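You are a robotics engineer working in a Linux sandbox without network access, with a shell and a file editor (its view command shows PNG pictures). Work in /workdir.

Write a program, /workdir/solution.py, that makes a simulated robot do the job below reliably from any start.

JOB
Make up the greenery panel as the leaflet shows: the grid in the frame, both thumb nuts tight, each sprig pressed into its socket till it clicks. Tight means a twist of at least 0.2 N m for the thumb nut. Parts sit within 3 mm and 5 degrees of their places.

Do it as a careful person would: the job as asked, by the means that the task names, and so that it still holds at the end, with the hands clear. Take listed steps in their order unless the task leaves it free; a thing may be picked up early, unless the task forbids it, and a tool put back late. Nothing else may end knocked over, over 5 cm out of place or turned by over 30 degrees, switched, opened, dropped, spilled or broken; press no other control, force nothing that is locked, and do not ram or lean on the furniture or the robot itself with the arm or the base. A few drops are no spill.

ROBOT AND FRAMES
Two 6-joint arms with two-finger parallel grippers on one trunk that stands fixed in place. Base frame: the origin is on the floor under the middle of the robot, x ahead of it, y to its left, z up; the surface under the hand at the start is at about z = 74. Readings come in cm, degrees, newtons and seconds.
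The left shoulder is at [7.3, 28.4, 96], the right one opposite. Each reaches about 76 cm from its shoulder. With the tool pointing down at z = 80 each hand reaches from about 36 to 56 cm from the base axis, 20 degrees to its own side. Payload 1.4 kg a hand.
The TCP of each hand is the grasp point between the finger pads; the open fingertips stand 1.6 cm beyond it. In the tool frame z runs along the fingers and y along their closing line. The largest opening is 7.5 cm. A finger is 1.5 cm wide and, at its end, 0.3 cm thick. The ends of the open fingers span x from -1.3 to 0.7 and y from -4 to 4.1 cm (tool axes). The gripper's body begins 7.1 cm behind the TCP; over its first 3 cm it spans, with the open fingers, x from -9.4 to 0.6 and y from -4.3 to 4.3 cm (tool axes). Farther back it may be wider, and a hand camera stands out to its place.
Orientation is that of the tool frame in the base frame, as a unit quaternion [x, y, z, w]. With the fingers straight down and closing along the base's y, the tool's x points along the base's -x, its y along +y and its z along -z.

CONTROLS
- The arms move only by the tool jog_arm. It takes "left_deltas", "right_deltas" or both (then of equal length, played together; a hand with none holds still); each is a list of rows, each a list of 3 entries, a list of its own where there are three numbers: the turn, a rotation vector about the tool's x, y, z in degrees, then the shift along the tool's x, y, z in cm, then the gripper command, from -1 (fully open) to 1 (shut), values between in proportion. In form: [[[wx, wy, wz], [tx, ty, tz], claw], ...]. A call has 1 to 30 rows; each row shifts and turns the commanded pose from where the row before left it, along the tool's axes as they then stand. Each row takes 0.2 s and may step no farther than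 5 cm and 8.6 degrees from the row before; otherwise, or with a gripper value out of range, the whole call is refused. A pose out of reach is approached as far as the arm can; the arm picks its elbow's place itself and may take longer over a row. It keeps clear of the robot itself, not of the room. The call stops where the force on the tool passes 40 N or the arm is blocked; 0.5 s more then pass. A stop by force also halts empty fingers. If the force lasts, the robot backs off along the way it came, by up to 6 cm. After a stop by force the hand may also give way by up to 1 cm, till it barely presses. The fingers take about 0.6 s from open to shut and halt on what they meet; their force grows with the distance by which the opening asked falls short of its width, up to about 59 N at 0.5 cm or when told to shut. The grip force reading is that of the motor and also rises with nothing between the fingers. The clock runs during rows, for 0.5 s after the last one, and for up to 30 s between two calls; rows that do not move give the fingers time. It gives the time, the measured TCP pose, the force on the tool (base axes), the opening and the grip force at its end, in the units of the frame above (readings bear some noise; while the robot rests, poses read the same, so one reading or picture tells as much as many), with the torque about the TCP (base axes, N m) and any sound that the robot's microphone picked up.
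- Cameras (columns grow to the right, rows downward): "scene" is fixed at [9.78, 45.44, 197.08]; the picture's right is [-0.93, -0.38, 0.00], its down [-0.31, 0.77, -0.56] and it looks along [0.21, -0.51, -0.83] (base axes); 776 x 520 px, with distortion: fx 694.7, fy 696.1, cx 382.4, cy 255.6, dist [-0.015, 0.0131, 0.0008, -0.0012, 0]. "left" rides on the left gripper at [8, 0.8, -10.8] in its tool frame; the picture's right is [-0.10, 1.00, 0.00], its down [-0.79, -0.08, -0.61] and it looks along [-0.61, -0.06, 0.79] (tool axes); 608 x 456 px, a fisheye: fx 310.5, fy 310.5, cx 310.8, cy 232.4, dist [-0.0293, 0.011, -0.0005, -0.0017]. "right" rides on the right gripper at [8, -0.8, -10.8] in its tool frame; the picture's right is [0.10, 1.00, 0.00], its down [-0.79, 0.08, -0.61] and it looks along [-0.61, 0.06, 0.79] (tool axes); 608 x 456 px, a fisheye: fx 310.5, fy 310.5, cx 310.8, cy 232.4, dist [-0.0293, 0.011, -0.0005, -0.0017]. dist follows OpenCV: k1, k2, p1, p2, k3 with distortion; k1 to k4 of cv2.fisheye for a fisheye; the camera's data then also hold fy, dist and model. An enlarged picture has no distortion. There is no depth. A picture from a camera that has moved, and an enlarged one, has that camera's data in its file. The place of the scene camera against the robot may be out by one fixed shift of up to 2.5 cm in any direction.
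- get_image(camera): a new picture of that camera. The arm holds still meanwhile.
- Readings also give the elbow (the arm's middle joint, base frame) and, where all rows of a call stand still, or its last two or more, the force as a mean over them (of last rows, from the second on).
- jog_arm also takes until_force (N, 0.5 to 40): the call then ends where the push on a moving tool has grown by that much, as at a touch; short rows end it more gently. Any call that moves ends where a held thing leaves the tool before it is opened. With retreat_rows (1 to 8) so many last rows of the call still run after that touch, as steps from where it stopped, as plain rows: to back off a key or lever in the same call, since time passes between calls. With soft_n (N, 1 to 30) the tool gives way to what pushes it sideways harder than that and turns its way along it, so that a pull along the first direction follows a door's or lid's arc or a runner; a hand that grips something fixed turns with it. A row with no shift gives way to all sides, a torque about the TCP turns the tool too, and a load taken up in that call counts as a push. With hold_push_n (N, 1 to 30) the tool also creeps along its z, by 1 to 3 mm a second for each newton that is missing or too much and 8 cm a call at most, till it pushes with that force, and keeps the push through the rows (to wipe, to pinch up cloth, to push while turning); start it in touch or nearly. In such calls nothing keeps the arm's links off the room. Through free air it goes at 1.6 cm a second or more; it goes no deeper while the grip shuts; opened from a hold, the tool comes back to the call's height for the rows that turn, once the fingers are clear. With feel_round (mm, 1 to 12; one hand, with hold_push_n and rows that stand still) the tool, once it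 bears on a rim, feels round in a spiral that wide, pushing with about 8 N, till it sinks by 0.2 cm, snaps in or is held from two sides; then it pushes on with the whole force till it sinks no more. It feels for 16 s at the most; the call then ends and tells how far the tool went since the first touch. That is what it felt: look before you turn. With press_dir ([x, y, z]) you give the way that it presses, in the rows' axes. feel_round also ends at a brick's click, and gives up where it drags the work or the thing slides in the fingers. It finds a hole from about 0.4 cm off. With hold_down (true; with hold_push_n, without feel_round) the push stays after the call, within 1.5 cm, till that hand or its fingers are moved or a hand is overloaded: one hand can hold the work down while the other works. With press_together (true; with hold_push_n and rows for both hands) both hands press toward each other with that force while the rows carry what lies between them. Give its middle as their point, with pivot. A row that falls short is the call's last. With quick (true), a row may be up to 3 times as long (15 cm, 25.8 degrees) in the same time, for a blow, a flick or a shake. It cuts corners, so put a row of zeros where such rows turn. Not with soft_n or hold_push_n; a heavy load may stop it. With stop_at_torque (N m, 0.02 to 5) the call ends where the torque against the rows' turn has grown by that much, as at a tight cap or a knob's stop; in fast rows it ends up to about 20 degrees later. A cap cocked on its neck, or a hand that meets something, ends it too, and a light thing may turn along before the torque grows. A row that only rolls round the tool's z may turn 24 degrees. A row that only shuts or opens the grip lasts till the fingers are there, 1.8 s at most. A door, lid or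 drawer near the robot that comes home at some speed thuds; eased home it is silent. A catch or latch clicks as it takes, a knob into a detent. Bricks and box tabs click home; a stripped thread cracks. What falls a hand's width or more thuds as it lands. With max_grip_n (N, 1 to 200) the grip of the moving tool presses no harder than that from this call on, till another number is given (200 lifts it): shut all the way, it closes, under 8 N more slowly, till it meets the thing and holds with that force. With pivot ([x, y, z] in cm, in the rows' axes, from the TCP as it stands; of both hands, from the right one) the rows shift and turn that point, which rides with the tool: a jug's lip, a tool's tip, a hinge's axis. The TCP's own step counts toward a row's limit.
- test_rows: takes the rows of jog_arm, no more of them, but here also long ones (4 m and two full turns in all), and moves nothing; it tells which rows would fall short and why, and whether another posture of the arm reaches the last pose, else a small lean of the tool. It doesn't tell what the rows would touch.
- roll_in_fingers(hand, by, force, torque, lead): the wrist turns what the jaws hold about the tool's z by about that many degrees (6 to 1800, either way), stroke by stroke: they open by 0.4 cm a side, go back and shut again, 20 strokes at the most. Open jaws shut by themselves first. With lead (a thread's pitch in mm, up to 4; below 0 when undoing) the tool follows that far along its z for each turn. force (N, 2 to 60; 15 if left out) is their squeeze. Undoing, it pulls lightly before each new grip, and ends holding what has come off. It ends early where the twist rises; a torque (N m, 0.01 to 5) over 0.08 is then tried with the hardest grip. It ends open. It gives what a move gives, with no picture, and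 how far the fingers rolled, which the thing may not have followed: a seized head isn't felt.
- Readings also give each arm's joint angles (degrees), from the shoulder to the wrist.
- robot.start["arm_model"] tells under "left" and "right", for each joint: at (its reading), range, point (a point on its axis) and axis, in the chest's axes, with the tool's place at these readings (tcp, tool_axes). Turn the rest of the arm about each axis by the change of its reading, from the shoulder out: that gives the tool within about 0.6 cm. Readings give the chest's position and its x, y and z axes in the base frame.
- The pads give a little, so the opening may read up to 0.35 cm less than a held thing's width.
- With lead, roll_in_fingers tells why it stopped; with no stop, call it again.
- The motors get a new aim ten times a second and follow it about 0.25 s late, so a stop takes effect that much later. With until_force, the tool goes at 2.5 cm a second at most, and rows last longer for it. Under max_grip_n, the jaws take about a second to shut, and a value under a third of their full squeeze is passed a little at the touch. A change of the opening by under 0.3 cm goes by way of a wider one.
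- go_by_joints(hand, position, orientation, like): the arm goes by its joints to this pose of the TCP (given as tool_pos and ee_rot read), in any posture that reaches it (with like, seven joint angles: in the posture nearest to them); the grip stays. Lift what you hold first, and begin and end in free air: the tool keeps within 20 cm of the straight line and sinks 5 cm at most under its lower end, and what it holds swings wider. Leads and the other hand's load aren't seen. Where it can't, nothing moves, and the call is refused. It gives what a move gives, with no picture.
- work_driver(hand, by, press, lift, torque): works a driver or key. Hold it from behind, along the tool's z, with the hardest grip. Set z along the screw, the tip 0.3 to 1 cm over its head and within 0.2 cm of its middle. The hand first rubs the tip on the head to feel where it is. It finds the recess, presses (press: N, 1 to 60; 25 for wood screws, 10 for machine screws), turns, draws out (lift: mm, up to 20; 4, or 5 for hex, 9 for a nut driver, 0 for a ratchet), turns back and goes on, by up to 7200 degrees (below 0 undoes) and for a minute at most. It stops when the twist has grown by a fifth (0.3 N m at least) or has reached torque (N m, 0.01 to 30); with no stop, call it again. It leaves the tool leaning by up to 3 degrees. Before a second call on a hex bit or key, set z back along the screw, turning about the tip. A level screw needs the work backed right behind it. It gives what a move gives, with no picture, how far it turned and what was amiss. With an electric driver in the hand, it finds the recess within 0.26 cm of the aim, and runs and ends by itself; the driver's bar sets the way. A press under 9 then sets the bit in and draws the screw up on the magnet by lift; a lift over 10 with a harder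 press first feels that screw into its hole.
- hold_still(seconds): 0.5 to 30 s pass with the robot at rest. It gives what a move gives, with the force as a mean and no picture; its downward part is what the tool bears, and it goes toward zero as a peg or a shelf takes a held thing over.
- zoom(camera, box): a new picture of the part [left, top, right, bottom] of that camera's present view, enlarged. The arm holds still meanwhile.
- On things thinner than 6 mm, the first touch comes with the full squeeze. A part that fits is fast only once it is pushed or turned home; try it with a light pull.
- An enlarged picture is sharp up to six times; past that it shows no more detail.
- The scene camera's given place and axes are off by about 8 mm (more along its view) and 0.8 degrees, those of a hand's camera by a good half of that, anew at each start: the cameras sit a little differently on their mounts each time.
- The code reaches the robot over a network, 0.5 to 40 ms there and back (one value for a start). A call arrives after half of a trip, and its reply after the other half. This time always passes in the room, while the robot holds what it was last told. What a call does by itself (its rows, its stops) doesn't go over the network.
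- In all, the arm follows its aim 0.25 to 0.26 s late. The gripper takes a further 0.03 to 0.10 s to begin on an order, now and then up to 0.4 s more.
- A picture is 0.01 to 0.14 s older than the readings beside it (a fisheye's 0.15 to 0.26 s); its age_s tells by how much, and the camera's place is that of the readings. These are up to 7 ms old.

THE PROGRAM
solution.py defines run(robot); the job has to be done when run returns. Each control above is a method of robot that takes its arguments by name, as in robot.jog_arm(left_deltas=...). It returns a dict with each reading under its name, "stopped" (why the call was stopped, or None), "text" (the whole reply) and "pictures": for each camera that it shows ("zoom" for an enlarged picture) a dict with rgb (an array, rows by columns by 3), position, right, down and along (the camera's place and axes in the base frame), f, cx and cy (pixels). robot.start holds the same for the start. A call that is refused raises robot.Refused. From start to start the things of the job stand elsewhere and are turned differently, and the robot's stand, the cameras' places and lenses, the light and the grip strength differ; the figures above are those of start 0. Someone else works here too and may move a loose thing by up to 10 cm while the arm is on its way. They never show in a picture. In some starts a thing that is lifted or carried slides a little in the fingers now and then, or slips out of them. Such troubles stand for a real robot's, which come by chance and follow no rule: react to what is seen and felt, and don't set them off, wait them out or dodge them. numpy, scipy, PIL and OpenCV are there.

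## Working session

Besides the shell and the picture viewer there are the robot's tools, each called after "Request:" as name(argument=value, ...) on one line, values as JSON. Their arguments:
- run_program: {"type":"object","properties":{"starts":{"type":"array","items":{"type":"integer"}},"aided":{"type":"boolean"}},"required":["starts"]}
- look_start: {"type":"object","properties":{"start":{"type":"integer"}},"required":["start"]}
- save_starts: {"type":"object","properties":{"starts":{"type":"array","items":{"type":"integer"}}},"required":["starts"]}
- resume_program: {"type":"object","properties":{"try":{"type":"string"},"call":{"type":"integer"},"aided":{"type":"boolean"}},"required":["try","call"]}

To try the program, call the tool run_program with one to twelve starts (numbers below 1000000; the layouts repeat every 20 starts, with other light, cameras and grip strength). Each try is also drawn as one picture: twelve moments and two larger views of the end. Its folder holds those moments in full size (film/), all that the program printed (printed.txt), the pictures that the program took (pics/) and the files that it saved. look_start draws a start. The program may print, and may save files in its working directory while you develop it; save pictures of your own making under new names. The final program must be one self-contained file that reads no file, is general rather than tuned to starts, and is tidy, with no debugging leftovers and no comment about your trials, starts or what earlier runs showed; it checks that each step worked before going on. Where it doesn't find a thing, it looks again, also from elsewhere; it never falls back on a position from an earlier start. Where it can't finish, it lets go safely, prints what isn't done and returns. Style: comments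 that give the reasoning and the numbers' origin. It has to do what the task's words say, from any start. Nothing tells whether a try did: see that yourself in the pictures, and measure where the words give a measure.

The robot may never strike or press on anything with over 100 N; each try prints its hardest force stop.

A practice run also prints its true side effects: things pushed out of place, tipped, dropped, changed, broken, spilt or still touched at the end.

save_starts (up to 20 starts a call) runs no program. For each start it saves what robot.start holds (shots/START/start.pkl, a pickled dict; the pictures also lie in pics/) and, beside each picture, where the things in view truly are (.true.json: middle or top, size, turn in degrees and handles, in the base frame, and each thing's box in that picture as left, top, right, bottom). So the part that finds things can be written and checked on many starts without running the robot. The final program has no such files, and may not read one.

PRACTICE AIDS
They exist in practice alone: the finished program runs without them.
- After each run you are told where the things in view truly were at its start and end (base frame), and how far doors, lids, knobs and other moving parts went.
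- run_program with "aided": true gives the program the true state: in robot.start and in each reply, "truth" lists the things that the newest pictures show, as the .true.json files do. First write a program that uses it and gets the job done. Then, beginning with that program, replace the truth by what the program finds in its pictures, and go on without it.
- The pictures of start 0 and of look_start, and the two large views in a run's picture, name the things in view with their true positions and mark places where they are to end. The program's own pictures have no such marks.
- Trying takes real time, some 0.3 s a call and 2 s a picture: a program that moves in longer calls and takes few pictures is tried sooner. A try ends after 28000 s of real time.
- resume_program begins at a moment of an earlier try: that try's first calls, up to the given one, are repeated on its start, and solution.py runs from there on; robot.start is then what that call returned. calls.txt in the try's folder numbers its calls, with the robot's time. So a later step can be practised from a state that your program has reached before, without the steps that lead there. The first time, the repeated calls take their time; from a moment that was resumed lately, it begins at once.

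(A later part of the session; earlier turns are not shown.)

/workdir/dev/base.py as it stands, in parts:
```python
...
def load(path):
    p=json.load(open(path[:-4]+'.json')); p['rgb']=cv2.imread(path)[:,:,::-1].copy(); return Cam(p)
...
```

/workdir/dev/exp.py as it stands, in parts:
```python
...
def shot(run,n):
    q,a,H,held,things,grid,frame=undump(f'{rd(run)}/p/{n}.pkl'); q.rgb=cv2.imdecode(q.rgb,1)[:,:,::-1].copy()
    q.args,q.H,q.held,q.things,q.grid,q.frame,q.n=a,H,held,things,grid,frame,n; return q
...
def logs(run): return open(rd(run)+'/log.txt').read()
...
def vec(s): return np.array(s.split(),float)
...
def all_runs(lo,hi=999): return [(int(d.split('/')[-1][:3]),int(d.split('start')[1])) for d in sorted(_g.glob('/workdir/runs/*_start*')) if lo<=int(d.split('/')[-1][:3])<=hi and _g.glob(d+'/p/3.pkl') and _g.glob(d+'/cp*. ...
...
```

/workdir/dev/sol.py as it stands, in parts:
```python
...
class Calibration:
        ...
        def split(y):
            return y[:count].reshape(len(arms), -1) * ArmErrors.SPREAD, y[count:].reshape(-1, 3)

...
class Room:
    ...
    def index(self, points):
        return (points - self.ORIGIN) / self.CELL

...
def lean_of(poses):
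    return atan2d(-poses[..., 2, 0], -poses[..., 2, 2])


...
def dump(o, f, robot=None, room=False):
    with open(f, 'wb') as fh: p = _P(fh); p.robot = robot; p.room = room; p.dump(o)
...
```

View /workdir/view/b.png

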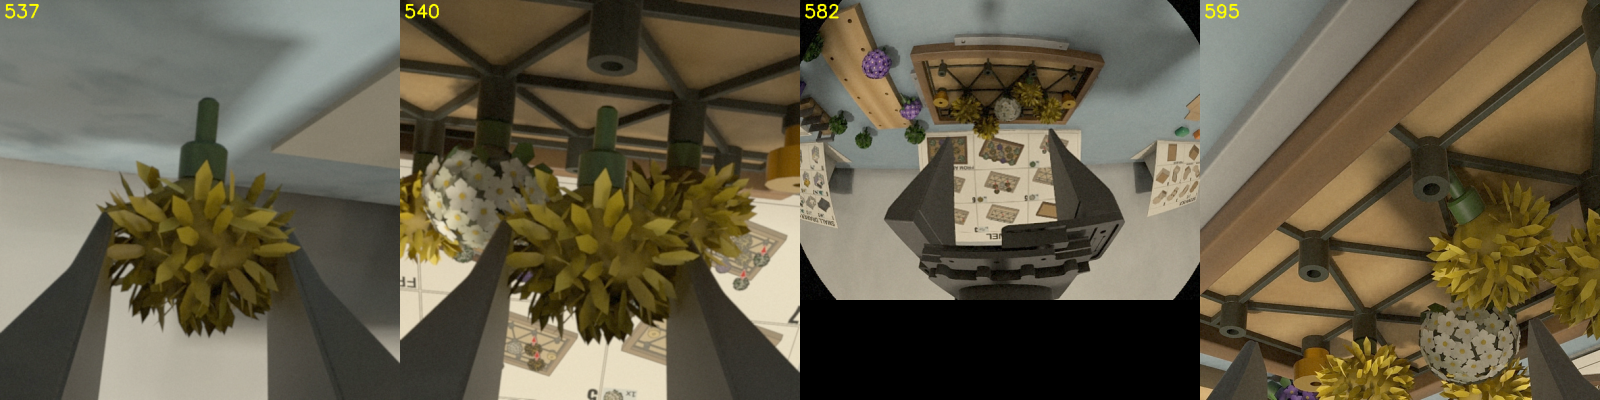

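View /workdir/view/a.png

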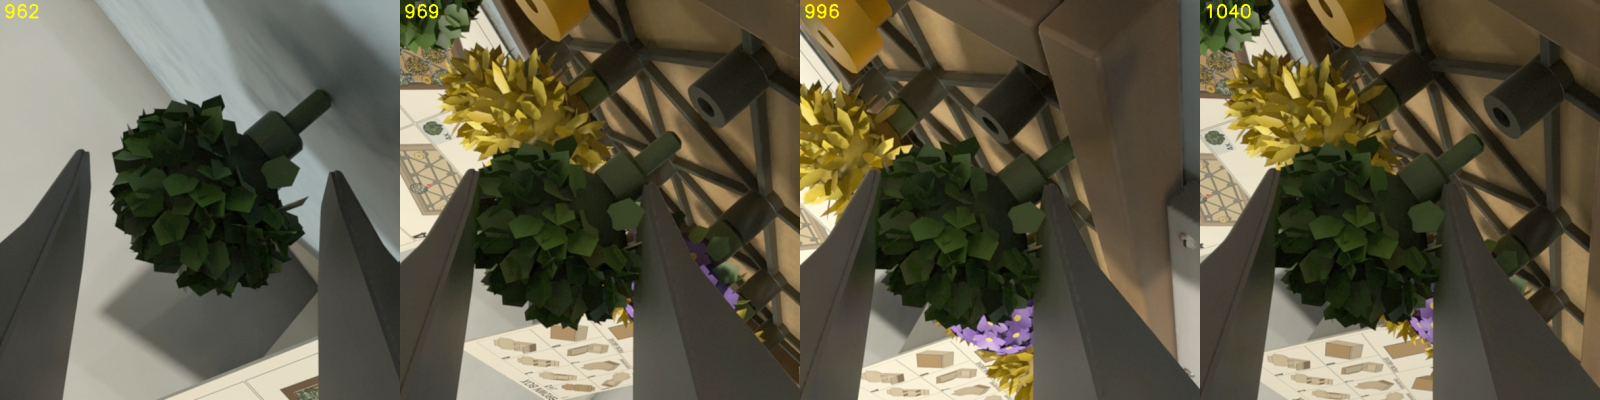

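```bash
cd /workdir; sed -n '/^class Socket/,/^class /p;/^class PlantedGrid/,/^class /p;/^class Fit/,/^def match_from_above/p' src/50_fit.py; grep -n "^def \|^class " src/50_fit.py; sed -n '/^def shot/,/^def /p' dev/exp.py
```

```text
class Fit:
    """The pose place(x) that lays a shape's outline on its edges in the pictures.

    x is held near 0 within spread. reaches are the search widths, round by round. The pose is
    in the frame in which the cameras are given (the room if they are left out). support is
    the share of the visible outline that lies on edges, count the number of such points.
    """

    def __init__(self, pics, shape, place, spread, reaches, cameras=None):
        views = [inv(T) for T in cameras or [pic.T for pic in pics]]
        spread = np.asarray(spread, float)
        x = np.zeros(len(spread) + 1)      # in units of spread; the last is the swell
        for reach in reaches:
            found = [find_edges(pic, shape, view @ place(x[:-1] * spread), reach) for pic, view in zip(pics, views)]
            distance = np.mean([norm((view @ place(x[:-1] * spread))[:3, 3]) for view in views])
            scale = reach / 5 / distance

            def misses(y):
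                T, swell = place(y[:-1] * spread), y[-1] * shape.swell
                return np.concatenate([np.sum(unit(apply(view @ T, points) + swell * normals) * normals, 1)
                                       for view, (points, normals, _) in zip(views, found)]) / scale

            for _ in range(4):     # Gauss-Newton steps in which stray edges count for little
                miss = misses(x)
                slopes = np.column_stack([(misses(x + d) - miss) / 1e-4 for d in np.eye(len(x)) * 1e-4])
                weighted = slopes.T / (1 + miss ** 2) / 10     # about 10 neighbours share one error
                x = x - np.linalg.solve(weighted @ slopes + np.eye(len(x)), weighted @ miss + x)
        self.x, self.T = x[:-1] * spread, place(x[:-1] * spread)
        self.covariance = np.linalg.inv(weighted @ slopes + np.eye(len(x)))[:-1, :-1] * np.outer(spread, spread)
        self.count = int(np.sum(np.abs(misses(x)) < 2))
        self.support = self.count / max(1, sum(seen for _, _, seen in found))


def fit_near(pics, shape, guess, turn, level, height, reaches):
    """A fit round a guess that may be tilted and turned by turn (two angles), and shifted by level and height."""
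    return Fit(pics, shape, lambda x: pose(guess[:3, :3] @ rot(x[:3]), guess[:3, 3] + x[3:]),
               [turn[0], turn[0], turn[1], level, level, height], reaches)


def pinpoint(pic, shape, near, level, reaches):
    """Where an upright thing of known height stands; near, if the picture does not show it."""
    fit = fit_near([pic], shape, shift(near), (0, 0), level, 0.04, reaches)
    log(' ' + shape.__name__.lower(), fit.count, fit.support, fit.x[3:])
    return fit.T[:3, 3] if fit.support > 0.35 else near


class Fingers:
    """The outline of the open fingers' last 2.5 cm, in the tool frame."""
    swell = 0.0
    TIP = np.array([0.7, 0.0, 1.6])     # midway between the corners nearest the camera
    # Each edge: its ends, with y counted from the pad, and its outward side.
    EDGES = [((0.7, 0.33, 1.3), (0.7, 0.78, -1.1), (0, 1, 0)), ((0.7, 0.1, 1.62), (0.7, 0.2, 1.62), (0.8, 0, 0.6)),
             ((0.6, 0, 1.51), (-0.3, 0, 1.45), (0, -1, 0)), ((-0.42, 0, 1.33), (-2.0, 0, -0.62), (0, -1, 0))]

    def __init__(self, gap):
        rows = np.concatenate([straight(a, b, out, 0.2) for a, b, out in self.EDGES])
        rows[:, 0, 1] += gap / 2
        self.rows = np.concatenate([rows, rows * [1, -1, 1]])

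    def outline(self, eye):
        return self.rows

    @staticmethod
    def contrast(points, inner, outer):
        return (likeness(inner, "hand") * above(norm(outer - inner), 0.18, 0.1)
                * above(outer[..., 2], inner[..., 2], 0.2))


def find_mount(hand, pics):
    """The camera's true pose in the tool frame, from where the fingers show in its pictures."""
    fingers, mount = Fingers(pics[0].gap), nominal_mount(hand)
    grey = np.mean([pic.mask("hand") for pic in pics], 0)     # the background changes, the fingers stay
    sideways = np.arange(-1.4, 1.41, 0.07)                    # three times the mount's usual error
    shifts = lattice(sideways, sideways, np.arange(-1.8, 1.81, 0.3)) @ mount[:3, :3].T
    contrast = sum(-d * sample(grey, pics[0].pixels(apply(inv(mount), shifts + point + d * outward)))
                   for point, _, outward in fingers.rows for d in (-0.12, 0.12))
    tip = fingers.TIP + shifts[contrast.argmax()]
    fit = Fit(pics, fingers, lambda x: pose(about(2, x[3]), tip + x[:3]) @ shift(-fingers.TIP),
              [0.3] * 4, (0.2, 0.12, 0.08), [mount] * len(pics))
    if fit.support < 0.4:
        raise Trouble(f"the {hand} camera does not show its fingers")
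    return inv(fit.T) @ mount


class Frame:
    """The wooden frame: its outline and that of its back board within the rim."""
    swell = 0.0
    cue_height, repeats = 1.5, ()
    least_count, least_support = 120, 0.55

    @staticmethod
    def outline(eye):
        rows = []
        for axis, sign in itertools.product((0, 1), (1, -1)):
            out, along = np.eye(3)[axis] * sign, np.eye(3)[1 - axis]
            # A wall that faces the eye is seen down to its foot; otherwise its top edge shows.
            for half, z in ((FRAME_OUTER, 0.0 if eye @ out > FRAME_OUTER[axis] else FRAME_RIM),
                            (FRAME_INNER, FRAME_RIM if eye @ out > FRAME_INNER[axis] else FRAME_FLOOR)):
                middle, end = out * half[axis] + UP * z, along * half[1 - axis]
                edge = straight(middle - end, middle + end, out, 0.5, 0.6)
                if z == 0.0:       # a grey stop on the table hides the middle of each side's foot
                    edge = edge[np.abs(edge[:, 0] @ along) > 0.68 * half[1 - axis]]
                rows.append(edge)
        return np.concatenate(rows)

    @staticmethod
    def contrast(points, inner, outer):
        outside = np.any(np.abs(points[:, :2]) > np.add(FRAME_INNER, 0.5), 1)[:, None]
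        brown_in, brown_out = (above(side[..., 0], 0.26, 0.1) for side in (inner, outer))
        lighter = inner[..., 2] - outer[..., 2]
        return brown_in * np.where(outside, 1 - brown_out, brown_out * above(lighter, 0.1, 0.1))

    @staticmethod
    def cue(pic, uv):
        return sample(pic.mask("wood") - pic.mask("table"), uv)

    @staticmethod
    def pattern(xy):
        beyond = (np.abs(xy) - FRAME_OUTER).max(-1)
        return (beyond < 0) * np.where(beyond > -3, 1.0, 0.3) - (beyond > 0) * (beyond < 3)


class Studs:
    """The flanks of the frame's two studs, bright steel against the wood; the held grid hides their ends."""
    swell = 0.03

    @staticmethod
    def outline(eye):
        feet = np.array([(x, 0, FRAME_FLOOR + 0.1) for x in (STUD_X, -STUD_X)])
        return np.concatenate([flanks(eye, foot, foot + 1.4 * UP, STUD_RADIUS, 0.05) for foot in feet])

    @staticmethod
    def contrast(points, inner, outer):
        return above(outer[..., 0] - inner[..., 0], 0.06, 0.04) * above(inner[..., 2] - outer[..., 2], -0.6, 0.2)


def grid_bars():
    """The grid's long bars as outline rows on their middle lines, clear of the sockets."""
    (x, y), z, rows = GRID_BORDER, BAR / 2, []
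    for side in (1, -1):
        inner = [((0, 0), (side * PITCH, 0)), ((side * PITCH, 0), (side * STUD_X, 0))]
        for k in (-PITCH, 0, PITCH):
            corners = [(k, 0), (k - PITCH / 2, side * ROW), (k + PITCH / 2, side * ROW)]
            inner += itertools.combinations(corners, 2)
        border = [((-x, side * y), (x, side * y)), ((side * x, -y), (side * x, y))]
        for bars, trim in ((inner, 1.3), (border, 0.6)):
            rows += [straight((*a, z), (*b, z), unit([a[1] - b[1], b[0] - a[0], 0]), 0.7, trim) for a, b in bars]
    return np.concatenate(rows)


class Grid:
    """The lattice grid: both edges of its dark bars, and the far rims of its sockets and eyes."""
    swell = 0.02
    cue_height, repeats = BAR / 2, about(2, np.arange(0, 360, 60)) @ [PITCH, 0, 0]
    least_count, least_support = 120, 0.45     # in the frame, the rim hides some of the outer bars
    BARS = grid_bars()

    @classmethod
    def outline(cls, eye):
        middle, along, side = cls.BARS.transpose(1, 0, 2)
        facing = np.sign(np.sum((eye - middle) * side, 1))[:, None]
        corner = (side - facing * UP) * BAR / 2
        rows = [np.stack([middle + s * corner, along, s * side], 1) for s in (1, -1)]
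        tops = [((*xy, SOCKET_TOP), SOCKET_RADIUS) for xy in SOCKETS]
        tops += [((x, 0, EYE_TOP), EYE_RADIUS) for x in (STUD_X, -STUD_X)]
        return np.concatenate(rows + [arc(top, radius, top - eye, 90, 7) for top, radius in tops])

    @staticmethod
    def contrast(points, inner, outer):
        return above(outer[..., 2] - inner[..., 2], 0.25, 0.2)

    @staticmethod
    def cue(pic, uv):
        light = log_colour(sample(pic.smooth, uv))[..., 2]
        return np.minimum(cv2.morphologyEx(light, cv2.MORPH_BLACKHAT, np.ones((7, 7))), 0.6)

    @classmethod
    def pattern(cls, xy):
        distance = KDTree(cls.BARS[:, 0, :2]).query(xy)[0]
        ridge, near = np.exp(-(distance / 0.7) ** 2), distance < 2.5
        return (ridge - ridge[near].mean()) * near


class PlantedGrid(Grid):
class PlantedGrid(Grid):
    """The grid as far as it shows between the sprigs' heads, which are given in its own frame."""
    """The grid as far as it shows between the sprigs' heads, which are given in its own frame."""


    def __init__(self, heads):
    def __init__(self, heads):
        self.heads, self.least_count = heads, Grid.least_count - 6 * len(heads)
        self.heads, self.least_count = heads, Grid.least_count - 6 * len(heads)


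    def outline(self, eye):
    def outline(self, eye):
        rows = super().outline(eye)
        rows = super().outline(eye)
        for head in self.heads:
        for head in self.heads:
            rows = rows[norm(np.cross(head - eye, unit(rows[:, 0] - eye))) > YELLOW.radius + 0.3]
            rows = rows[norm(np.cross(head - eye, unit(rows[:, 0] - eye))) > YELLOW.radius + 0.3]
        return rows
        return rows




class Socket:
class Socket:
class Socket:
    """One socket, about the middle of its top: dark against the wood, and its hole darker still."""
    """One socket, about the middle of its top: dark against the wood, and its hole darker still."""
    swell = 0.02
    swell = 0.02


    @staticmethod
    @staticmethod
    def outline(eye):
    def outline(eye):
        return np.concatenate([post(eye, -SOCKET_TOP * UP, ZERO, SOCKET_RADIUS), arc(ZERO, 0.29, eye, 170, 30)])
        return np.concatenate([post(eye, -SOCKET_TOP * UP, ZERO, SOCKET_RADIUS), arc(ZERO, 0.29, eye, 170, 30)])


    @staticmethod
    @staticmethod
    def contrast(points, inner, outer):
    def contrast(points, inner, outer):
        return above(outer[..., 2] - inner[..., 2], 0.25, 0.2) * above(0.3, norm(inner[..., :2] - [0.14, -0.25]), 0.1)
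        return above(outer[..., 2] - inner[..., 2], 0.25, 0.2) * above(0.3, norm(inner[..., :2] - [0.14, -0.25]), 0.1)




class Stud:
class Stud:
    """One stud, about the middle of its chamfered end, as far as it stands out of the grid's dark eye."""
    swell = 0.03

    @staticmethod
    def outline(eye):
        return np.concatenate([flanks(eye, -0.9 * UP, -0.15 * UP, STUD_RADIUS, 0.05), arc(ZERO, 0.15, -eye, 50, 12)])

    @staticmethod
    def contrast(points, inner, outer):
        on_eye = above(inner[..., 2] - outer[..., 2], 0.4, 0.2) * above(0.3, inner[..., 0], 0.1)
        return np.maximum(Studs.contrast(points, inner, outer), on_eye) * (1 - likeness(outer, NUT.colour))


class Nut:
    """A thumb nut's head, as much of its neck as stands out from behind that, and its bore's nearer end.

    From above, only the bore tells which way up it is.
    """
    swell = 0.01

    @staticmethod
    def outline(eye):
        neck = post(eye, -NUT.height * UP, -0.6 * UP, NECK_RADIUS)
        sight = neck[:, None, 0] + np.linspace(-3, 3, 40)[:, None] * unit(eye)
        on_head = ((norm(sight[..., :2]) < 1.3) & (np.abs(sight[..., 2]) < 0.7)).any(1)
        end = (0.6 if eye[2] > 0 else -NUT.height) * UP
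        bore = arc(end, BORE_RADIUS, eye, 170, 18 * (abs(unit(eye - end)[2]) > 0.3))
        return np.concatenate([post(eye, -0.595 * UP, 0.595 * UP, 1.267), neck[~on_head], bore])

    @staticmethod
    def contrast(points, inner, outer):
        return np.where(norm(points[:, None, :2]) < 0.5,
                        above(norm(outer - inner), 0.2, 0.1) * likeness(outer, NUT.colour),
                        above(outer[..., 1] - inner[..., 1], 0.25, 0.2) * above(inner[..., 0], 0.05, 0.1))


class Head:
    """A sprig's head, apart from where the stem stands out from it."""
    swell = 0.2

    def __init__(self, kind):
        self.kind = kind

    def outline(self, eye):
        ball = arc(ZERO, self.kind.radius, (1, 0, 0), 178.5, 120) @ swing(UP, eye / FLATNESS).T
        return ball[ball[:, 2, 2] > -0.85] * FLATNESS

    def contrast(self, points, inner, outer):
        return likeness(inner, self.kind.colour) * (1 - likeness(outer, self.kind.colour))


class Stem(Head):
    """A sprig's green stem and collar, as far as they show. Both have a chamfer of about 0.08 cm."""
    swell = 0.02
    TIP, SHOULDER = -SPRIG_HEIGHT * UP, (STEM_LENGTH - SPRIG_HEIGHT) * UP

    def outline(self, eye):
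        outward = (eye - self.TIP) * np.sign(eye[2] - self.TIP[2])
        stem = np.concatenate([arc(self.TIP, STEM_RADIUS - 0.07, outward, 70, 9),
                               flanks(eye, self.TIP + 0.1 * UP, self.SHOULDER - 0.1 * UP, STEM_RADIUS, 0.1)])
        rim = arc(self.SHOULDER, COLLAR_RADIUS - 0.1, outward, 75, 21)
        collar = flanks(eye, self.SHOULDER + 0.15 * UP, self.SHOULDER + (COLLAR_LENGTH - 0.1) * UP, COLLAR_RADIUS, 0.1)
        sight = stem[:, None, 0] - self.SHOULDER + np.linspace(-2, 2, 41)[:, None] * unit(eye - self.TIP)
        on_collar = (norm(sight[..., :2]) < COLLAR_RADIUS) & (sight[..., 2] > 0.03)
        rows = np.concatenate([stem[~on_collar.any(1)], rim[:5], rim[-5:], collar])
        return rows[self.shows(rows[:, 0], eye)]

    def shows(self, points, eye):
        """Whether points are neither behind the head nor, if that is green too, in front of it."""
        points, sight = points / FLATNESS, unit((eye - points) / FLATNESS)
        in_front = (np.sum(points * sight, -1) > 0) & (self.kind != BOXWOOD)
        return in_front | (norm(np.cross(points, sight)) > self.kind.radius + 0.2)

    def contrast(self, points, inner, outer):
        return likeness(inner, "stem") * (1 - likeness(outer, "stem"))


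def match_from_above(pic, shape, z, near=None):
9:def straight(a, b, outward, spacing, trim=0.0):
17:def arc(centre, radius, toward, span, count):
23:def flanks(eye, foot, top, radius, spacing):
29:def post(eye, foot, top, radius):
37:def find_edges(pic, shape, T, reach):
68:class Fit:
101:def fit_near(pics, shape, guess, turn, level, height, reaches):
107:def pinpoint(pic, shape, near, level, reaches):
114:class Fingers:
136:def find_mount(hand, pics):
152:class Frame:
190:class Studs:
204:def grid_bars():
218:class Grid:
251:class PlantedGrid(Grid):
264:class Socket:
277:class Stud:
291:class Nut:
314:class Head:
329:class Stem(Head):
355:def match_from_above(pic, shape, z, near=None):
379:def fit_panel(pic, shape, guess, reaches=(1.5, 1.0, 0.6, 0.35, 0.2)):
385:def seek_panel(pic, shape, guesses):
def shot(run,n):
    q,a,H,held,things,grid,frame=undump(f'{rd(run)}/p/{n}.pkl'); q.rgb=cv2.imdecode(q.rgb,1)[:,:,::-1].copy()
    q.args,q.H,q.held,q.things,q.grid,q.frame,q.n=a,H,held,things,grid,frame,n; return q
def lab(p,im=None):
```

```bash
cd /workdir/dev; cat > t42.py <<'EOF'
from exp import *
import collections
rows=[]
for run in all_runs(36):
    L=logs(run).splitlines(); step='';z=None;k=0;tr=False
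    for i,l in enumerate(L):
        if l.startswith('=='): step=l
        if l.startswith('gap'): k=0
        if 'pop' in l: tr=True
        m=re.match(r'  #(\d+) zoom',l)
        if m: z=int(m[1])
        m=re.match(r' socket (\d+) ([\d.]+) \[(.*?)\]',l)
        if m: so=(int(m[1]),float(m[2]),vec(m[3]))
        m=re.match(r' sunk \[(.*?)\]',l)
        if m and 'sprig' in step and not tr:
            s=vec(m[1]); nxt=[x for x in L[i+1:i+8] if not x.startswith('  ')]+['','','','']
            felt=nxt[0].startswith(' felt')
            if felt: nxt=nxt[1:]
            if nxt[0].startswith(' RIM'): res='rim'; e=None
            elif nxt[0].startswith(' press'):
                e=vec(re.match(r' press \[(.*?)\]',nxt[0])[1])
                res=('felt' if felt else 'ok') if 'True' in nxt[0] else 'righted' if 'RIGHTED' in nxt[1] and 'True' in nxt[2] else 'fail'
            else: res='other'
            if k==0:
                try: p=shot(run,z)
                except Exception: continue
                T=p.arm.T
                rows.append((run,z,res,float(lean_of(T)),float(np.degrees(np.arcsin(T[2,1]))),so,s))
            k+=1
pickle.dump(rows,open('/tmp/t42.pkl','wb'))
c=collections.defaultdict(collections.Counter)
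for r in rows: c[int(round((r[3]-20)/8))*8+20, abs(r[4])>8][r[2]]+=1
for k in sorted(c): print(k,dict(c[k]))
for r in rows:
    if r[2] in('fail','rim','other'): print(r[0],r[1],r[2],round(r[3]),round(r[4]),r[5],r[6])
EOF
time python3 t42.py
```

```text
(12, True) {'fail': 1}
(20, False) {'ok': 10, 'righted': 12}
(20, True) {'felt': 2, 'righted': 2, 'fail': 5, 'ok': 3}
(28, False) {'fail': 8, 'ok': 391, 'felt': 4, 'rim': 4, 'righted': 1}
(28, True) {'fail': 1, 'ok': 22, 'rim': 1, 'felt': 1}
(36, False) {'fail': 2, 'ok': 55, 'righted': 1, 'felt': 2}
(36, True) {'ok': 6}
(44, False) {'fail': 2, 'ok': 15, 'felt': 1}
(44, True) {'ok': 8, 'righted': 2, 'fail': 1}
(52, False) {'rim': 1, 'fail': 4, 'ok': 8, 'felt': 2}
(52, True) {'fail': 2, 'ok': 9, 'rim': 1}
(60, False) {'fail': 1, 'ok': 8}
(60, True) {'ok': 6, 'fail': 2}
(36, 31) 310 fail 37 0 (72, 0.79, array([-0.14,  0.13, -0.01])) [ 0.06 -0.06 -0.73]
(36, 31) 413 fail 51 13 (38, 0.51, array([-0.45,  0.1 , -0.03])) [ 0.09  0.05 -0.7 ]
(36, 38) 434 fail 26 0 (64, 0.65, array([-0.08,  0.12,  0.  ])) [-0.03  0.02 -0.75]
(36, 38) 575 fail 51 -15 (42, 0.5, array([-0.18,  0.09, -0.  ])) [ 0.01  0.01 -0.75]
(37, 26) 595 fail 44 -1 (18, 0.25, array([ 0.08, -0.31, -0.01])) [-0.    0.03 -0.95]
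(37, 26) 701 fail 28 -1 (16, 0.16, array([-0.22,  0.23,  0.  ])) [-0.01 -0.1  -0.91]
(37, 26) 797 fail 27 0 (6, 0.06, array([-0.09,  0.2 , -0.  ])) [ 0.09  0.05 -0.9 ]
(37, 30) 537 rim 54 1 (0, 0.0, array([0., 0., 0.])) [0.19 0.02 0.32]
(37, 33) 338 fail 28 13 (68, 0.69, array([-0.14,  0.03, -0.  ])) [ 0.02 -0.01 -0.86]
(37, 33) 373 fail 29 -1 (60, 0.61, array([0.04, 0.09, 0.  ])) [ 0.01  0.13 -0.99]
(37, 33) 447 fail 26 -1 (61, 0.62, array([-0.03,  0.17,  0.  ])) [ 0.02  0.01 -0.09]
(37, 54) 569 fail 52 -5 (60, 0.81, array([-0.23,  0.08, -0.02])) [ 0.03  0.06 -0.99]
(37, 54) 638 fail 28 0 (55, 0.56, array([-0.18, -0.2 , -0.01])) [ 0.05 -0.02 -1.03]
(37, 54) 879 fail 60 -1 (33, 0.46, array([-0.08, -0.08, -0.  ])) [-0.01  0.03 -0.86]
(38, 68) 618 rim 28 -3 (71, 0.72, array([-0.06,  0.05, -0.  ])) [ 0.04 -0.04 -0.44]
(38, 74) 497 fail 51 -1 (63, 0.82, array([ 0.14, -0.06,  0.01])) [ 0.06 -0.01 -1.  ]
(38, 76) 762 fail 34 0 (53, 0.62, array([-0.14,  0.03, -0.  ])) [-0.01  0.13 -0.45]
(38, 78) 498 rim 27 -1 (67, 0.68, array([-0.03,  0.04, -0.  ])) [0.   0.01 0.16]
(38, 79) 872 fail 59 -29 (41, 0.48, array([-0.05, -0.  , -0.  ])) [ 0.15  0.04 -0.07]
(39, 70) 587 rim 28 0 (59, 0.6, array([-0.01, -0.15, -0.  ])) [0.19 0.04 0.03]
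(40, 80) 642 fail 20 -15 (63, 0.64, array([ 0.03, -0.08,  0.  ])) [ 0.01  0.05 -0.92]
(41, 94) 624 fail 52 0 (65, 0.92, array([ 0.12, -0.02,  0.01])) [ 0.   -0.17 -0.97]
(41, 98) 810 fail 59 16 (47, 0.65, array([-0.21, -0.08, -0.03])) [-0.16 -0.04 -0.85]
(42, 103) 1174 fail 21 -30 (46, 0.47, array([-0.  , -0.12, -0.  ])) [-0.04 -0.02 -0.95]
(42, 103) 1507 fail 18 30 (72, 0.73, array([-0.04,  0.08, -0.  ])) [ 0.01 -0.   -1.  ]
(42, 105) 1161 fail 42 -15 (77, 0.87, array([-0.1 ,  0.09,  0.  ])) [ 0.03  0.02 -0.88]
(42, 105) 1792 fail 20 30 (73, 0.74, array([-0.04, -0.08, -0.  ])) [-0.04  0.03 -0.89]
(42, 106) 1528 fail 14 47 (79, 0.81, array([-0.09,  0.06, -0.  ])) [ 0.21 -0.09 -0.9 ]
(43, 108) 723 fail 45 -4 (61, 0.76, array([-0.12, -0.19, -0.02])) [-0.02 -0.06 -0.94]
(43, 111) 508 fail 29 0 (72, 0.73, array([-0.12, -0.15, -0.01])) [-0.01 -0.07 -1.04]
(44, 127) 693 rim 27 -14 (54, 0.55, array([-0.04, -0.04, -0.  ])) [ 0.16  0.05 -0.1 ]
(44, 127) 773 fail 28 0 (63, 0.64, array([-0.1 ,  0.21, -0.  ])) [-0.03  0.03 -0.93]
(44, 128) 755 rim 27 -1 (44, 0.45, array([-0.1 ,  0.04, -0.  ])) [-0.03  0.16  0.14]
(46, 153) 486 fail 19 15 (61, 0.62, array([-0.02, -0.03, -0.  ])) [-0.01 -0.01 -0.94]
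(46, 154) 540 fail 52 -1 (72, 0.91, array([0.14, 0.04, 0.  ])) [ 0.05 -0.02 -0.88]
(46, 159) 969 rim 50 -45 (67, 0.68, array([-0.1 ,  0.38,  0.03])) [ 0.07  0.13 -0.14]
real	0m7.231s
user	0m4.437s
sys	0m0.707s
```

```bash
cd /workdir/dev; cat > t43.py <<'EOF'
from exp import *
rows=pickle.load(open('/tmp/t42.pkl','rb'))
for r in rows:
    if r[2] in('fail',) and r[0][0]>=38:
        L=logs(r[0]).splitlines(); i=L.index(f'  #{r[1]} zoom')
        print('#####',r[0],r[1],round(r[3]),round(r[4]))
        n=0
        for l in L[i-3:]:
            if l.startswith('  #'): print(l.split()[0],end=''); continue
            print(re.sub(r'\s+',' ',l)[:110]); n+=1
            if l.startswith('==') or 'TROUBLE' in l or ' True' in l or n>17: break
EOF
python3 t43.py
```

```text
##### (38, 74) 497 51 -1
#494 inhand 30 0.59 [ 0. 0. 0. -0.04 0. 0.02]
 inhand 44 0.98 [-0.28 -0.6 0.36 0.07 0. 0.06]
#497 inhand 23 0.44 [ 0. 0. 0. -0.07 0. -0.04]
 inhand 40 0.89 [ 0.1 -0.02 -0.1 0.06 0. 0.04]
 socket 63 0.82 [ 0.14 -0.06 0.01]
 sunk [ 0.06 -0.01 -1. ] [3.2, 0.9, 2.5]
 press [ 0.09 0.2 -0.84] [-0.84 0.14 1.1 ] 51 [2.2, -3.2, 10.6] False
SHORT [42.41 -4.55 81.39] [40.55 -4.96 80.22] [ 43.77 27.93 123.13 -9.31 117.94 31.66] [ 43.93 27.9 123.89 -14
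#539 inhand 28 0.54 [ 0. 0. 0. -0.01 0. 0.03]
 inhand 21 0.47 [-0.01 -0.36 0.04 -0.09 -0. -0.03]
 OTHER 35 0.9 12.95
 socket 61 0.77 [ 0.01 -0.13 -0. ]
 sunk [ 0.16 -0. -0.95] [3.6, 1.2, 1.1]
 press [ 0.15 -0.15 -0.17] [ 0.41 -0.53 -0.17] 38 [-3.4, -1.4, 20.5] False
TROUBLE the yellow sprig does not click
##### (38, 76) 762 34 0
 inhand 15 0.28 [ 0. 0. 0. -0.11 0. -0.08]
 inhand 12 0.29 [ 0.2 -0.07 -0.19 -0. -0. 0. ]
 OTHER 27 0.73 9.88
#762 inhand 20 0.34 [ 0. 0. 0. -0.06 -0. -0.06]
 inhand 25 0.68 [ 0.02 0.51 -0.01 0.05 0. 0.02]
 socket 53 0.62 [-0.14 0.03 -0. ]
 sunk [-0.01 0.13 -0.45] [-1.4, -1.4, 7.3]
 felt [ 0.01 0.02 -0.52] [-1.2, 0.0, 8.1]
 press [ 0.08 0. -0.57] [0.11 0.03 0.15] 34 [-3.4, -1.2, 14.4] False
#794 inhand 28 0.49 [ 0. 0. 0. -0.22 -0. -0.18]
 inhand 22 0.56 [ 0.05 0.78 -0.05 0.09 -0. 0.04]
 socket 57 0.64 [-0.09 -0.2 -0.01]
 sunk [ 0.02 0.1 -0.27] [-3.8, -1.5, 7.3]
 felt [ 0.17 0.15 -1.37] [-2.1, -1.7, 4.3]
 press [-0.25 -0.22 -0.17] [-0.12 -5.37 0.06] 35 [-2.1, -1.7, 4.3] True
##### (38, 79) 872 59 -29
#869 inhand 54 0.84 [ 0. 0. 0. 0.05 -0. 0.01]
 inhand 35 0.71 [ 1.3 -0.51 0.12 -0.17 -0.04 -0.05]
#872 inhand 48 0.74 [ 0. 0. 0. 0.17 -0. 0.12]
 inhand 31 0.63 [ 0.11 -0.17 0.54 -0.16 -0.03 -0.06]
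 socket 41 0.48 [-0.05 -0. -0. ]
 sunk [ 0.15 0.04 -0.07] [-0.3, -0.9, 8.0]
 felt [ 0.47 0.3 -0.79] [-1.0, -0.7, 1.1]
 press [ 0.07 0.05 -0.56] [ 0.42 -0.54 -0.33] 58 [-0.3, 0.8, 6.2] False
#918 inhand 38 0.58 [0. 0. 0. 0.14 0. 0.1 ]
 inhand 24 0.49 [-0.2 -0.28 1.55 -0.15 -0.02 -0.06]
 OTHER 24 0.51 8.42
 socket 31 0.32 [-0.22 -0.02 -0.01]
 sunk [ 0.07 0.03 -0.9 ] [2.9, 2.9, 1.5]
 press [-0.07 0.01 -0.85] [-0.31 0.31 0.01] 58 [5.5, 4.7, 4.6] False
TROUBLE the boxwood sprig does not click
##### (40, 80) 642 20 -15
 inhand 49 0.58 [ 0. 0. 0. 0.04 -0. 0.01]
 inhand 0 0.0 [0. 0. 0. 0. 0. 0.]
 OTHER 6 0.21 113.56
#642 inhand 67 0.79 [0. 0. 0. 0.12 0. 0.01]
 inhand 0 0.0 [0. 0. 0. 0. 0. 0.]
 OTHER 0 0.0 16.26
 socket 63 0.64 [ 0.03 -0.08 0. ]
 sunk [ 0.01 0.05 -0.92] [-0.8, 0.3, 0.2]
 press [-0.06 -0.05 -0.58] [ 0.35 -0.24 -0.32] 20 [-0.6, 0.7, 15.7] False 8
#665 inhand 64 0.76 [ 0. 0. 0. 0.01 0. -0.07]
 inhand 0 0.0 [0. 0. 0. 0. 0. 0.]
 OTHER 0 0.0 15.92
 socket 62 0.63 [ 0.01 -0.09 0. ]
 sunk [ 0.07 0.02 -0.96] [-0.7, 0.3, 0.5]
 press [-0.01 -0.19 -0.58] [ 0.13 -0.5 -0.37] 20 [0.8, 0.6, 11.2] False 7
TROUBLE the purple sprig does not click
##### (41, 94) 624 52 0
#621 inhand 32 0.63 [ 0. 0. 0. -0.13 0. -0.05]
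 inhand 42 0.93 [ 0.07 -0.63 -0.12 0.06 -0. 0.05]
#624 inhand 26 0.51 [ 0. 0. 0. -0.04 0. -0.01]
 inhand 43 0.96 [ 0.09 -0.08 -0.11 0.04 -0. 0.03]
 socket 65 0.92 [ 0.12 -0.02 0.01]
 sunk [ 0. -0.17 -0.97] [1.4, -0.8, 0.7]
 press [ 0.17 0.09 -0.56] [-0.29 -0.25 0.23] 52 [1.9, -0.6, 4.6] False 10
#654 inhand 26 0.51 [ 0. 0. 0. -0.01 0. 0.01]
 inhand 42 0.93 [-0.18 -0.44 0.18 -0. -0.01 0.02]
 socket 62 0.78 [-0.13 0.01 -0.01]
 sunk [ 0.1 -0.02 -0.94] [4.9, -0.5, 1.6]
 press [ 0.18 0.16 -0.78] [-0.4 -0.35 1.12] 51 [6.5, -1.8, 9.3] False 16
TROUBLE the yellow sprig does not click
##### (41, 98) 810 59 16
#807 inhand 61 0.9 [ 0. 0. 0. -0.05 0. -0.02]
 inhand 50 0.98 [ 0.05 0.04 -0.15 0.08 0.02 0.04]
#810 inhand 62 0.91 [ 0. 0. 0. -0.08 -0. -0.03]
 inhand 27 0.53 [-0.26 -0.11 0.28 0.07 -0.01 0.04]
 OTHER 36 0.77 9.2
 socket 47 0.65 [-0.21 -0.08 -0.03]
 sunk [-0.16 -0.04 -0.85] [-3.8, 0.9, 1.2]
 press [ 0.2 0.02 -0.34] [-0.12 -1.07 -0.06] 49 [-1.9, 0.0, 20.7] False 18
 RIGHTED False
TROUBLE a purple sprig slipped out of the fingers
##### (42, 103) 1174 21 -30
 inhand 61 0.8 [ 0. 0. 0. 0.13 -0. 0.01]
 inhand 6 0.18 [ 1.18 -0.27 0.2 -0.04 -0.01 -0.01]
 OTHER 9 0.82 46.26
#1174 inhand 62 0.82 [ 0. 0. 0. 0.01 -0. -0.08]
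 inhand 7 0.21 [ 0.47 -0.27 0.48 -0.04 -0.01 -0.02]
 OTHER 8 0.89 39.25
 socket 46 0.47 [-0. -0.12 -0. ]
 sunk [-0.04 -0.02 -0.95] [-1.6, -1.1, 0.7]
 press [ 0.22 0. -0.55] [ 0.53 -0.14 -0.05] 21 [-2.4, 0.4, 5.8] False 8
#1197 inhand 60 0.79 [ 0. 0. 0. 0.04 -0. -0.05]
 inhand 8 0.24 [ 0.61 -0.34 0.58 -0.05 -0.01 -0.02]
 OTHER 9 0.82 46.31
 socket 51 0.52 [-0.05 0.04 -0. ]
 sunk [ 0. -0.02 -0.86] [-2.6, -0.5, 0.6]
 press [ 0.3 0.02 -0.57] [ 0.44 -0.3 0.09] 21 [-1.0, -0.5, 4.2] False 8
TROUBLE the boxwood sprig does not click
##### (42, 103) 1507 18 30
 inhand 66 0.77 [ 0. 0. 0. 0.08 -0. -0.02]
 inhand 6 0.18 [-1.47 0.52 1.74 0.07 0. 0.03]
 OTHER 9 0.69 18.9
#1507 inhand 60 0.69 [ 0. 0. 0. 0.11 -0. 0.04]
 inhand 6 0.18 [-0.83 0.1 0.51 0.01 0. 0.01]
 OTHER 9 1.0 19.67
 socket 72 0.73 [-0.04 0.08 -0. ]
 sunk [ 0.01 -0. -1. ] [-1.4, 0.7, 1.0]
 press [ 0.03 -0.04 -0.65] [-0.07 0.17 0.17] 18 [0.0, 0.2, 1.0] False 6
#1528 inhand 55 0.63 [ 0. 0. 0. 0.02 -0. -0.01]
 inhand 6 0.18 [-0.71 0.06 0.38 0.01 0. 0. ]
 OTHER 9 1.0 19.97
 socket 74 0.76 [-0.01 0.07 0. ]
 sunk [-0.04 -0.04 -1.03] [-1.6, 0.9, 0.5]
 press [ 0.04 -0.05 -0.64] [-0.04 -0.05 0.19] 18 [-0.1, -0.3, 1.7] False 6
TROUBLE the boxwood sprig does not click
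##### (42, 105) 1161 42 -15
 inhand 47 0.69 [ 0. 0. 0. 0.07 -0. 0.02]
 inhand 0 0.0 [0. 0. 0. 0. 0. 0.]
 OTHER 10 0.29 55.89
#1161 inhand 52 0.76 [ 0. 0. 0. 0.01 0. -0.05]
 inhand 0 0.0 [0. 0. 0. 0. 0. 0.]
 OTHER 7 0.33 116.19
 socket 77 0.87 [-0.1 0.09 0. ]
 sunk [ 0.03 0.02 -0.88] [-1.1, -0.5, 0.9]
 press [-0.01 0.16 -0.6 ] [ 0.18 -0.73 0.13] 41 [-4.8, -4.6, 13.3] False 8
#1185 inhand 50 0.74 [ 0. 0. 0. 0.06 0. -0.02]
 inhand 0 0.0 [0. 0. 0. 0. 0. 0.]
 OTHER 8 0.42 114.36
 socket 76 0.89 [-0.05 -0.02 -0. ]
 sunk [ 0. 0.05 -0.91] [0.1, 0.3, 0.8]
 press [-0.03 0.03 -0.55] [ 0.38 -0.46 0.24] 41 [-2.4, -2.0, 6.4] False 7
TROUBLE the purple sprig does not click
##### (42, 105) 1792 20 30
 inhand 44 0.59 [ 0. 0. 0. 0.1 0. -0. ]
 inhand 9 0.27 [ 1.96 -0.41 -1.77 -0.05 -0.01 -0.03]
 OTHER 11 1.0 45.43
#1792 inhand 47 0.64 [ 0. 0. 0. 0.04 0. -0.02]
 inhand 5 0.15 [ 1.62 -0.31 -1.36 -0.04 -0.01 -0.03]
 OTHER 9 1.0 45.19
 socket 73 0.74 [-0.04 -0.08 -0. ]
 sunk [-0.04 0.03 -0.89] [-1.0, 0.0, -0.6]
 press [-0. 0.04 -0.57] [-0.14 -0.3 -0.04] 20 [0.7, -1.4, 3.0] False 6
#1813 inhand 42 0.58 [ 0. 0. 0. 0.01 0. -0.04]
 inhand 6 0.18 [ 1.65 -0.28 -1.32 -0.04 -0.01 -0.03]
 OTHER 10 0.91 44.94
 socket 73 0.74 [-0.06 -0.05 -0. ]
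 sunk [ 0.1 -0.06 -0.89] [0.2, -0.1, 0.4]
 press [ 0.04 0.05 -0.57] [-0.04 -0.13 0.06] 20 [-2.5, 0.0, 2.9] False 6
TROUBLE the boxwood sprig does not click
##### (42, 106) 1528 14 47
 inhand 44 0.54 [ 0. 0. 0. 0.04 0. -0.06]
 inhand 3 0.09 [ 0.84 0.01 -0.28 0. -0.01 -0. ]
 OTHER 20 0.8 17.38
#1528 inhand 36 0.43 [ 0. 0. 0. 0.05 0. -0. ]
 inhand 19 0.76 [ 0.22 -0.02 -0.18 -0.01 0. -0.01]
 socket 79 0.81 [-0.09 0.06 -0. ]
 sunk [ 0.21 -0.09 -0.9 ] [3.0, 1.1, 1.4]
 press [-0.04 0.08 -0.13] [-1. 0.17 0.55] 13 [-2.8, -5.9, 20.5] False 11
 RIGHTED False
 press [-0.02 0.06 -0.12] [-0.93 0.24 0.6 ] 13 [-5.0, -10.1, 23.3] False 8
#1569 inhand 32 0.36 [0. 0. 0. 0.3 0. 0.19]
 inhand 22 0.92 [ 2.67 -1. -5.25 -0.11 0.01 -0.06]
 socket 78 0.8 [-0.14 -0.11 -0.01]
 sunk [ 0.16 -0. -0.87] [2.7, 2.1, 2.6]
 press [-0.03 0.12 -0.29] [-0.87 0.13 0.37] 6 [-1.4, -7.6, 21.0] False 16
 RIGHTED False
 press [-0.02 0.07 -0.3 ] [-0.74 0.22 0.4 ] 6 [-3.1, -5.6, 24.1] False 14
TROUBLE the boxwood sprig does not click
##### (43, 108) 723 45 -4
#720 inhand 28 0.52 [ 0. 0. 0. -0.07 -0. -0.02]
 inhand 24 0.59 [-3.28 0.33 3.16 0.05 0.01 0.01]
#723 inhand 21 0.38 [ 0. 0. 0. 0.07 -0. 0.06]
 inhand 28 0.68 [-0.11 0.05 0.11 -0.02 -0. -0.01]
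 socket 61 0.76 [-0.12 -0.19 -0.02]
 sunk [-0.02 -0.06 -0.94] [-0.4, -0.5, 1.3]
 press [-0.04 -0.01 -0.72] [-0.11 0.13 0.15] 44 [-1.4, 0.0, 1.4] False 6
#744 inhand 23 0.43 [ 0. 0. 0. -0.01 0. 0.01]
 inhand 27 0.66 [ 0.02 0.05 -0.01 -0.01 -0. -0.01]
 socket 59 0.73 [-0.14 -0.1 -0.01]
 sunk [-0.05 -0.08 -0.9 ] [0.5, -0.2, 1.6]
 press [-0.02 0.04 -0.63] [-0.06 0.09 -0.03] 44 [-0.5, 0.6, 0.5] False 6
TROUBLE the yellow sprig does not click
##### (43, 111) 508 29 0
 inhand 23 0.34 [0. 0. 0. 0.02 0. 0. ]
 inhand 0 0.0 [0. 0. 0. 0. 0. 0.]
 OTHER 0 0.0 16.19
#508 inhand 30 0.45 [ 0. 0. 0. 0. 0. -0.]
 inhand 0 0.0 [0. 0. 0. 0. 0. 0.]
 OTHER 0 0.0 19.87
 socket 72 0.73 [-0.12 -0.15 -0.01]
 sunk [-0.01 -0.07 -1.04] [2.1, -0.6, 1.0]
 press [ 0.02 0.08 -0.57] [0.1 0.05 0.17] 28 [-3.0, 0.4, 0.9] False 5
#528 inhand 27 0.4 [ 0. 0. 0. 0. 0. -0.]
 inhand 0 0.0 [0. 0. 0. 0. 0. 0.]
 OTHER 0 0.0 19.9
 socket 67 0.68 [-0.13 0.04 -0. ]
 sunk [ 0.01 0.08 -0.92] [-0.5, 0.8, 1.7]
 press [-0.03 0.01 -0.59] [-0.17 0.21 -0.11] 28 [-3.2, -0.5, 0.3] False 5
TROUBLE the yellow sprig does not click
##### (44, 127) 773 28 0
 inhand 48 0.76 [ 0. 0. 0. 0.07 0. -0.09]
 inhand 1 0.03 [ 0.04 0.23 -0.02 0.03 -0. 0.02]
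 OTHER 10 1.0 41.12
#773 inhand 50 0.79 [ 0. 0. 0. 0.08 0. -0.07]
 inhand 2 0.06 [-0.58 0.17 0.3 0.02 0. 0.01]
 OTHER 10 0.91 20.33
 socket 63 0.64 [-0.1 0.21 -0. ]
 sunk [-0.03 0.03 -0.93] [-2.1, 0.0, 0.3]
 press [ 0.21 0.06 -0.55] [-0.03 -0.76 -0.04] 28 [-1.7, 0.2, 12.9] False 10
#798 inhand 48 0.76 [ 0. 0. 0. 0.05 0. -0.08]
 inhand 1 0.03 [-0.54 0.06 0.29 0.01 0. 0. ]
 OTHER 9 1.0 20.71
 socket 66 0.67 [-0.06 0.04 -0. ]
 sunk [-0. 0.04 -0.97] [-2.5, 0.2, 1.5]
 press [ 0.43 0.07 -0.57] [-0.03 -1.23 0.03] 28 [-1.3, 0.3, 14.6] False 12
TROUBLE the boxwood sprig does not click
##### (46, 153) 486 19 15
 inhand 33 0.44 [0. 0. 0. 0.04 0. 0. ]
 inhand 0 0.0 [0. 0. 0. 0. 0. 0.]
 OTHER 3 0.27 18.0
#486 inhand 35 0.47 [0. 0. 0. 0.06 0. 0.02]
 inhand 0 0.0 [0. 0. 0. 0. 0. 0.]
 OTHER 0 0.0 8.55
 socket 61 0.62 [-0.02 -0.03 -0. ]
 sunk [-0.01 -0.01 -0.94] [-1.2, 0.1, 1.0]
 press [ 0.21 0. -0.56] [-0.45 -0.11 0.33] 19 [-2.1, -1.1, 11.1] False 9
#513 inhand 33 0.44 [0. 0. 0. 0.04 0. 0.02]
 inhand 0 0.0 [0. 0. 0. 0. 0. 0.]
 OTHER 0 0.0 8.09
 socket 66 0.67 [-0.03 -0.04 -0. ]
 sunk [ 0.04 -0.04 -0.95] [-1.5, -0.2, 0.7]
 press [ 0.17 0.15 -0.56] [-0.55 -0.17 0.1 ] 19 [-3.7, -0.4, 8.6] False 7
TROUBLE the yellow sprig does not click
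##### (46, 154) 540 52 -1
#537 inhand 31 0.58 [0. 0. 0. 0.1 0. 0.09]
 inhand 44 0.98 [-0.35 -0.65 0.47 0.05 -0. 0.05]
#540 inhand 23 0.42 [ 0. 0. 0. -0.01 0. 0. ]
 inhand 33 0.73 [-0.04 -0.3 0.03 0. -0.01 0.02]
 socket 72 0.91 [0.14 0.04 0. ]
 sunk [ 0.05 -0.02 -0.88] [4.9, 0.4, 0.9]
 press [ 0.22 -0.05 -0.13] [ 0.49 -0.7 -0.03] 51 [-4.3, -3.3, 19.5] False 10
 RIGHTED False
TROUBLE a yellow sprig slipped out of the fingers
```

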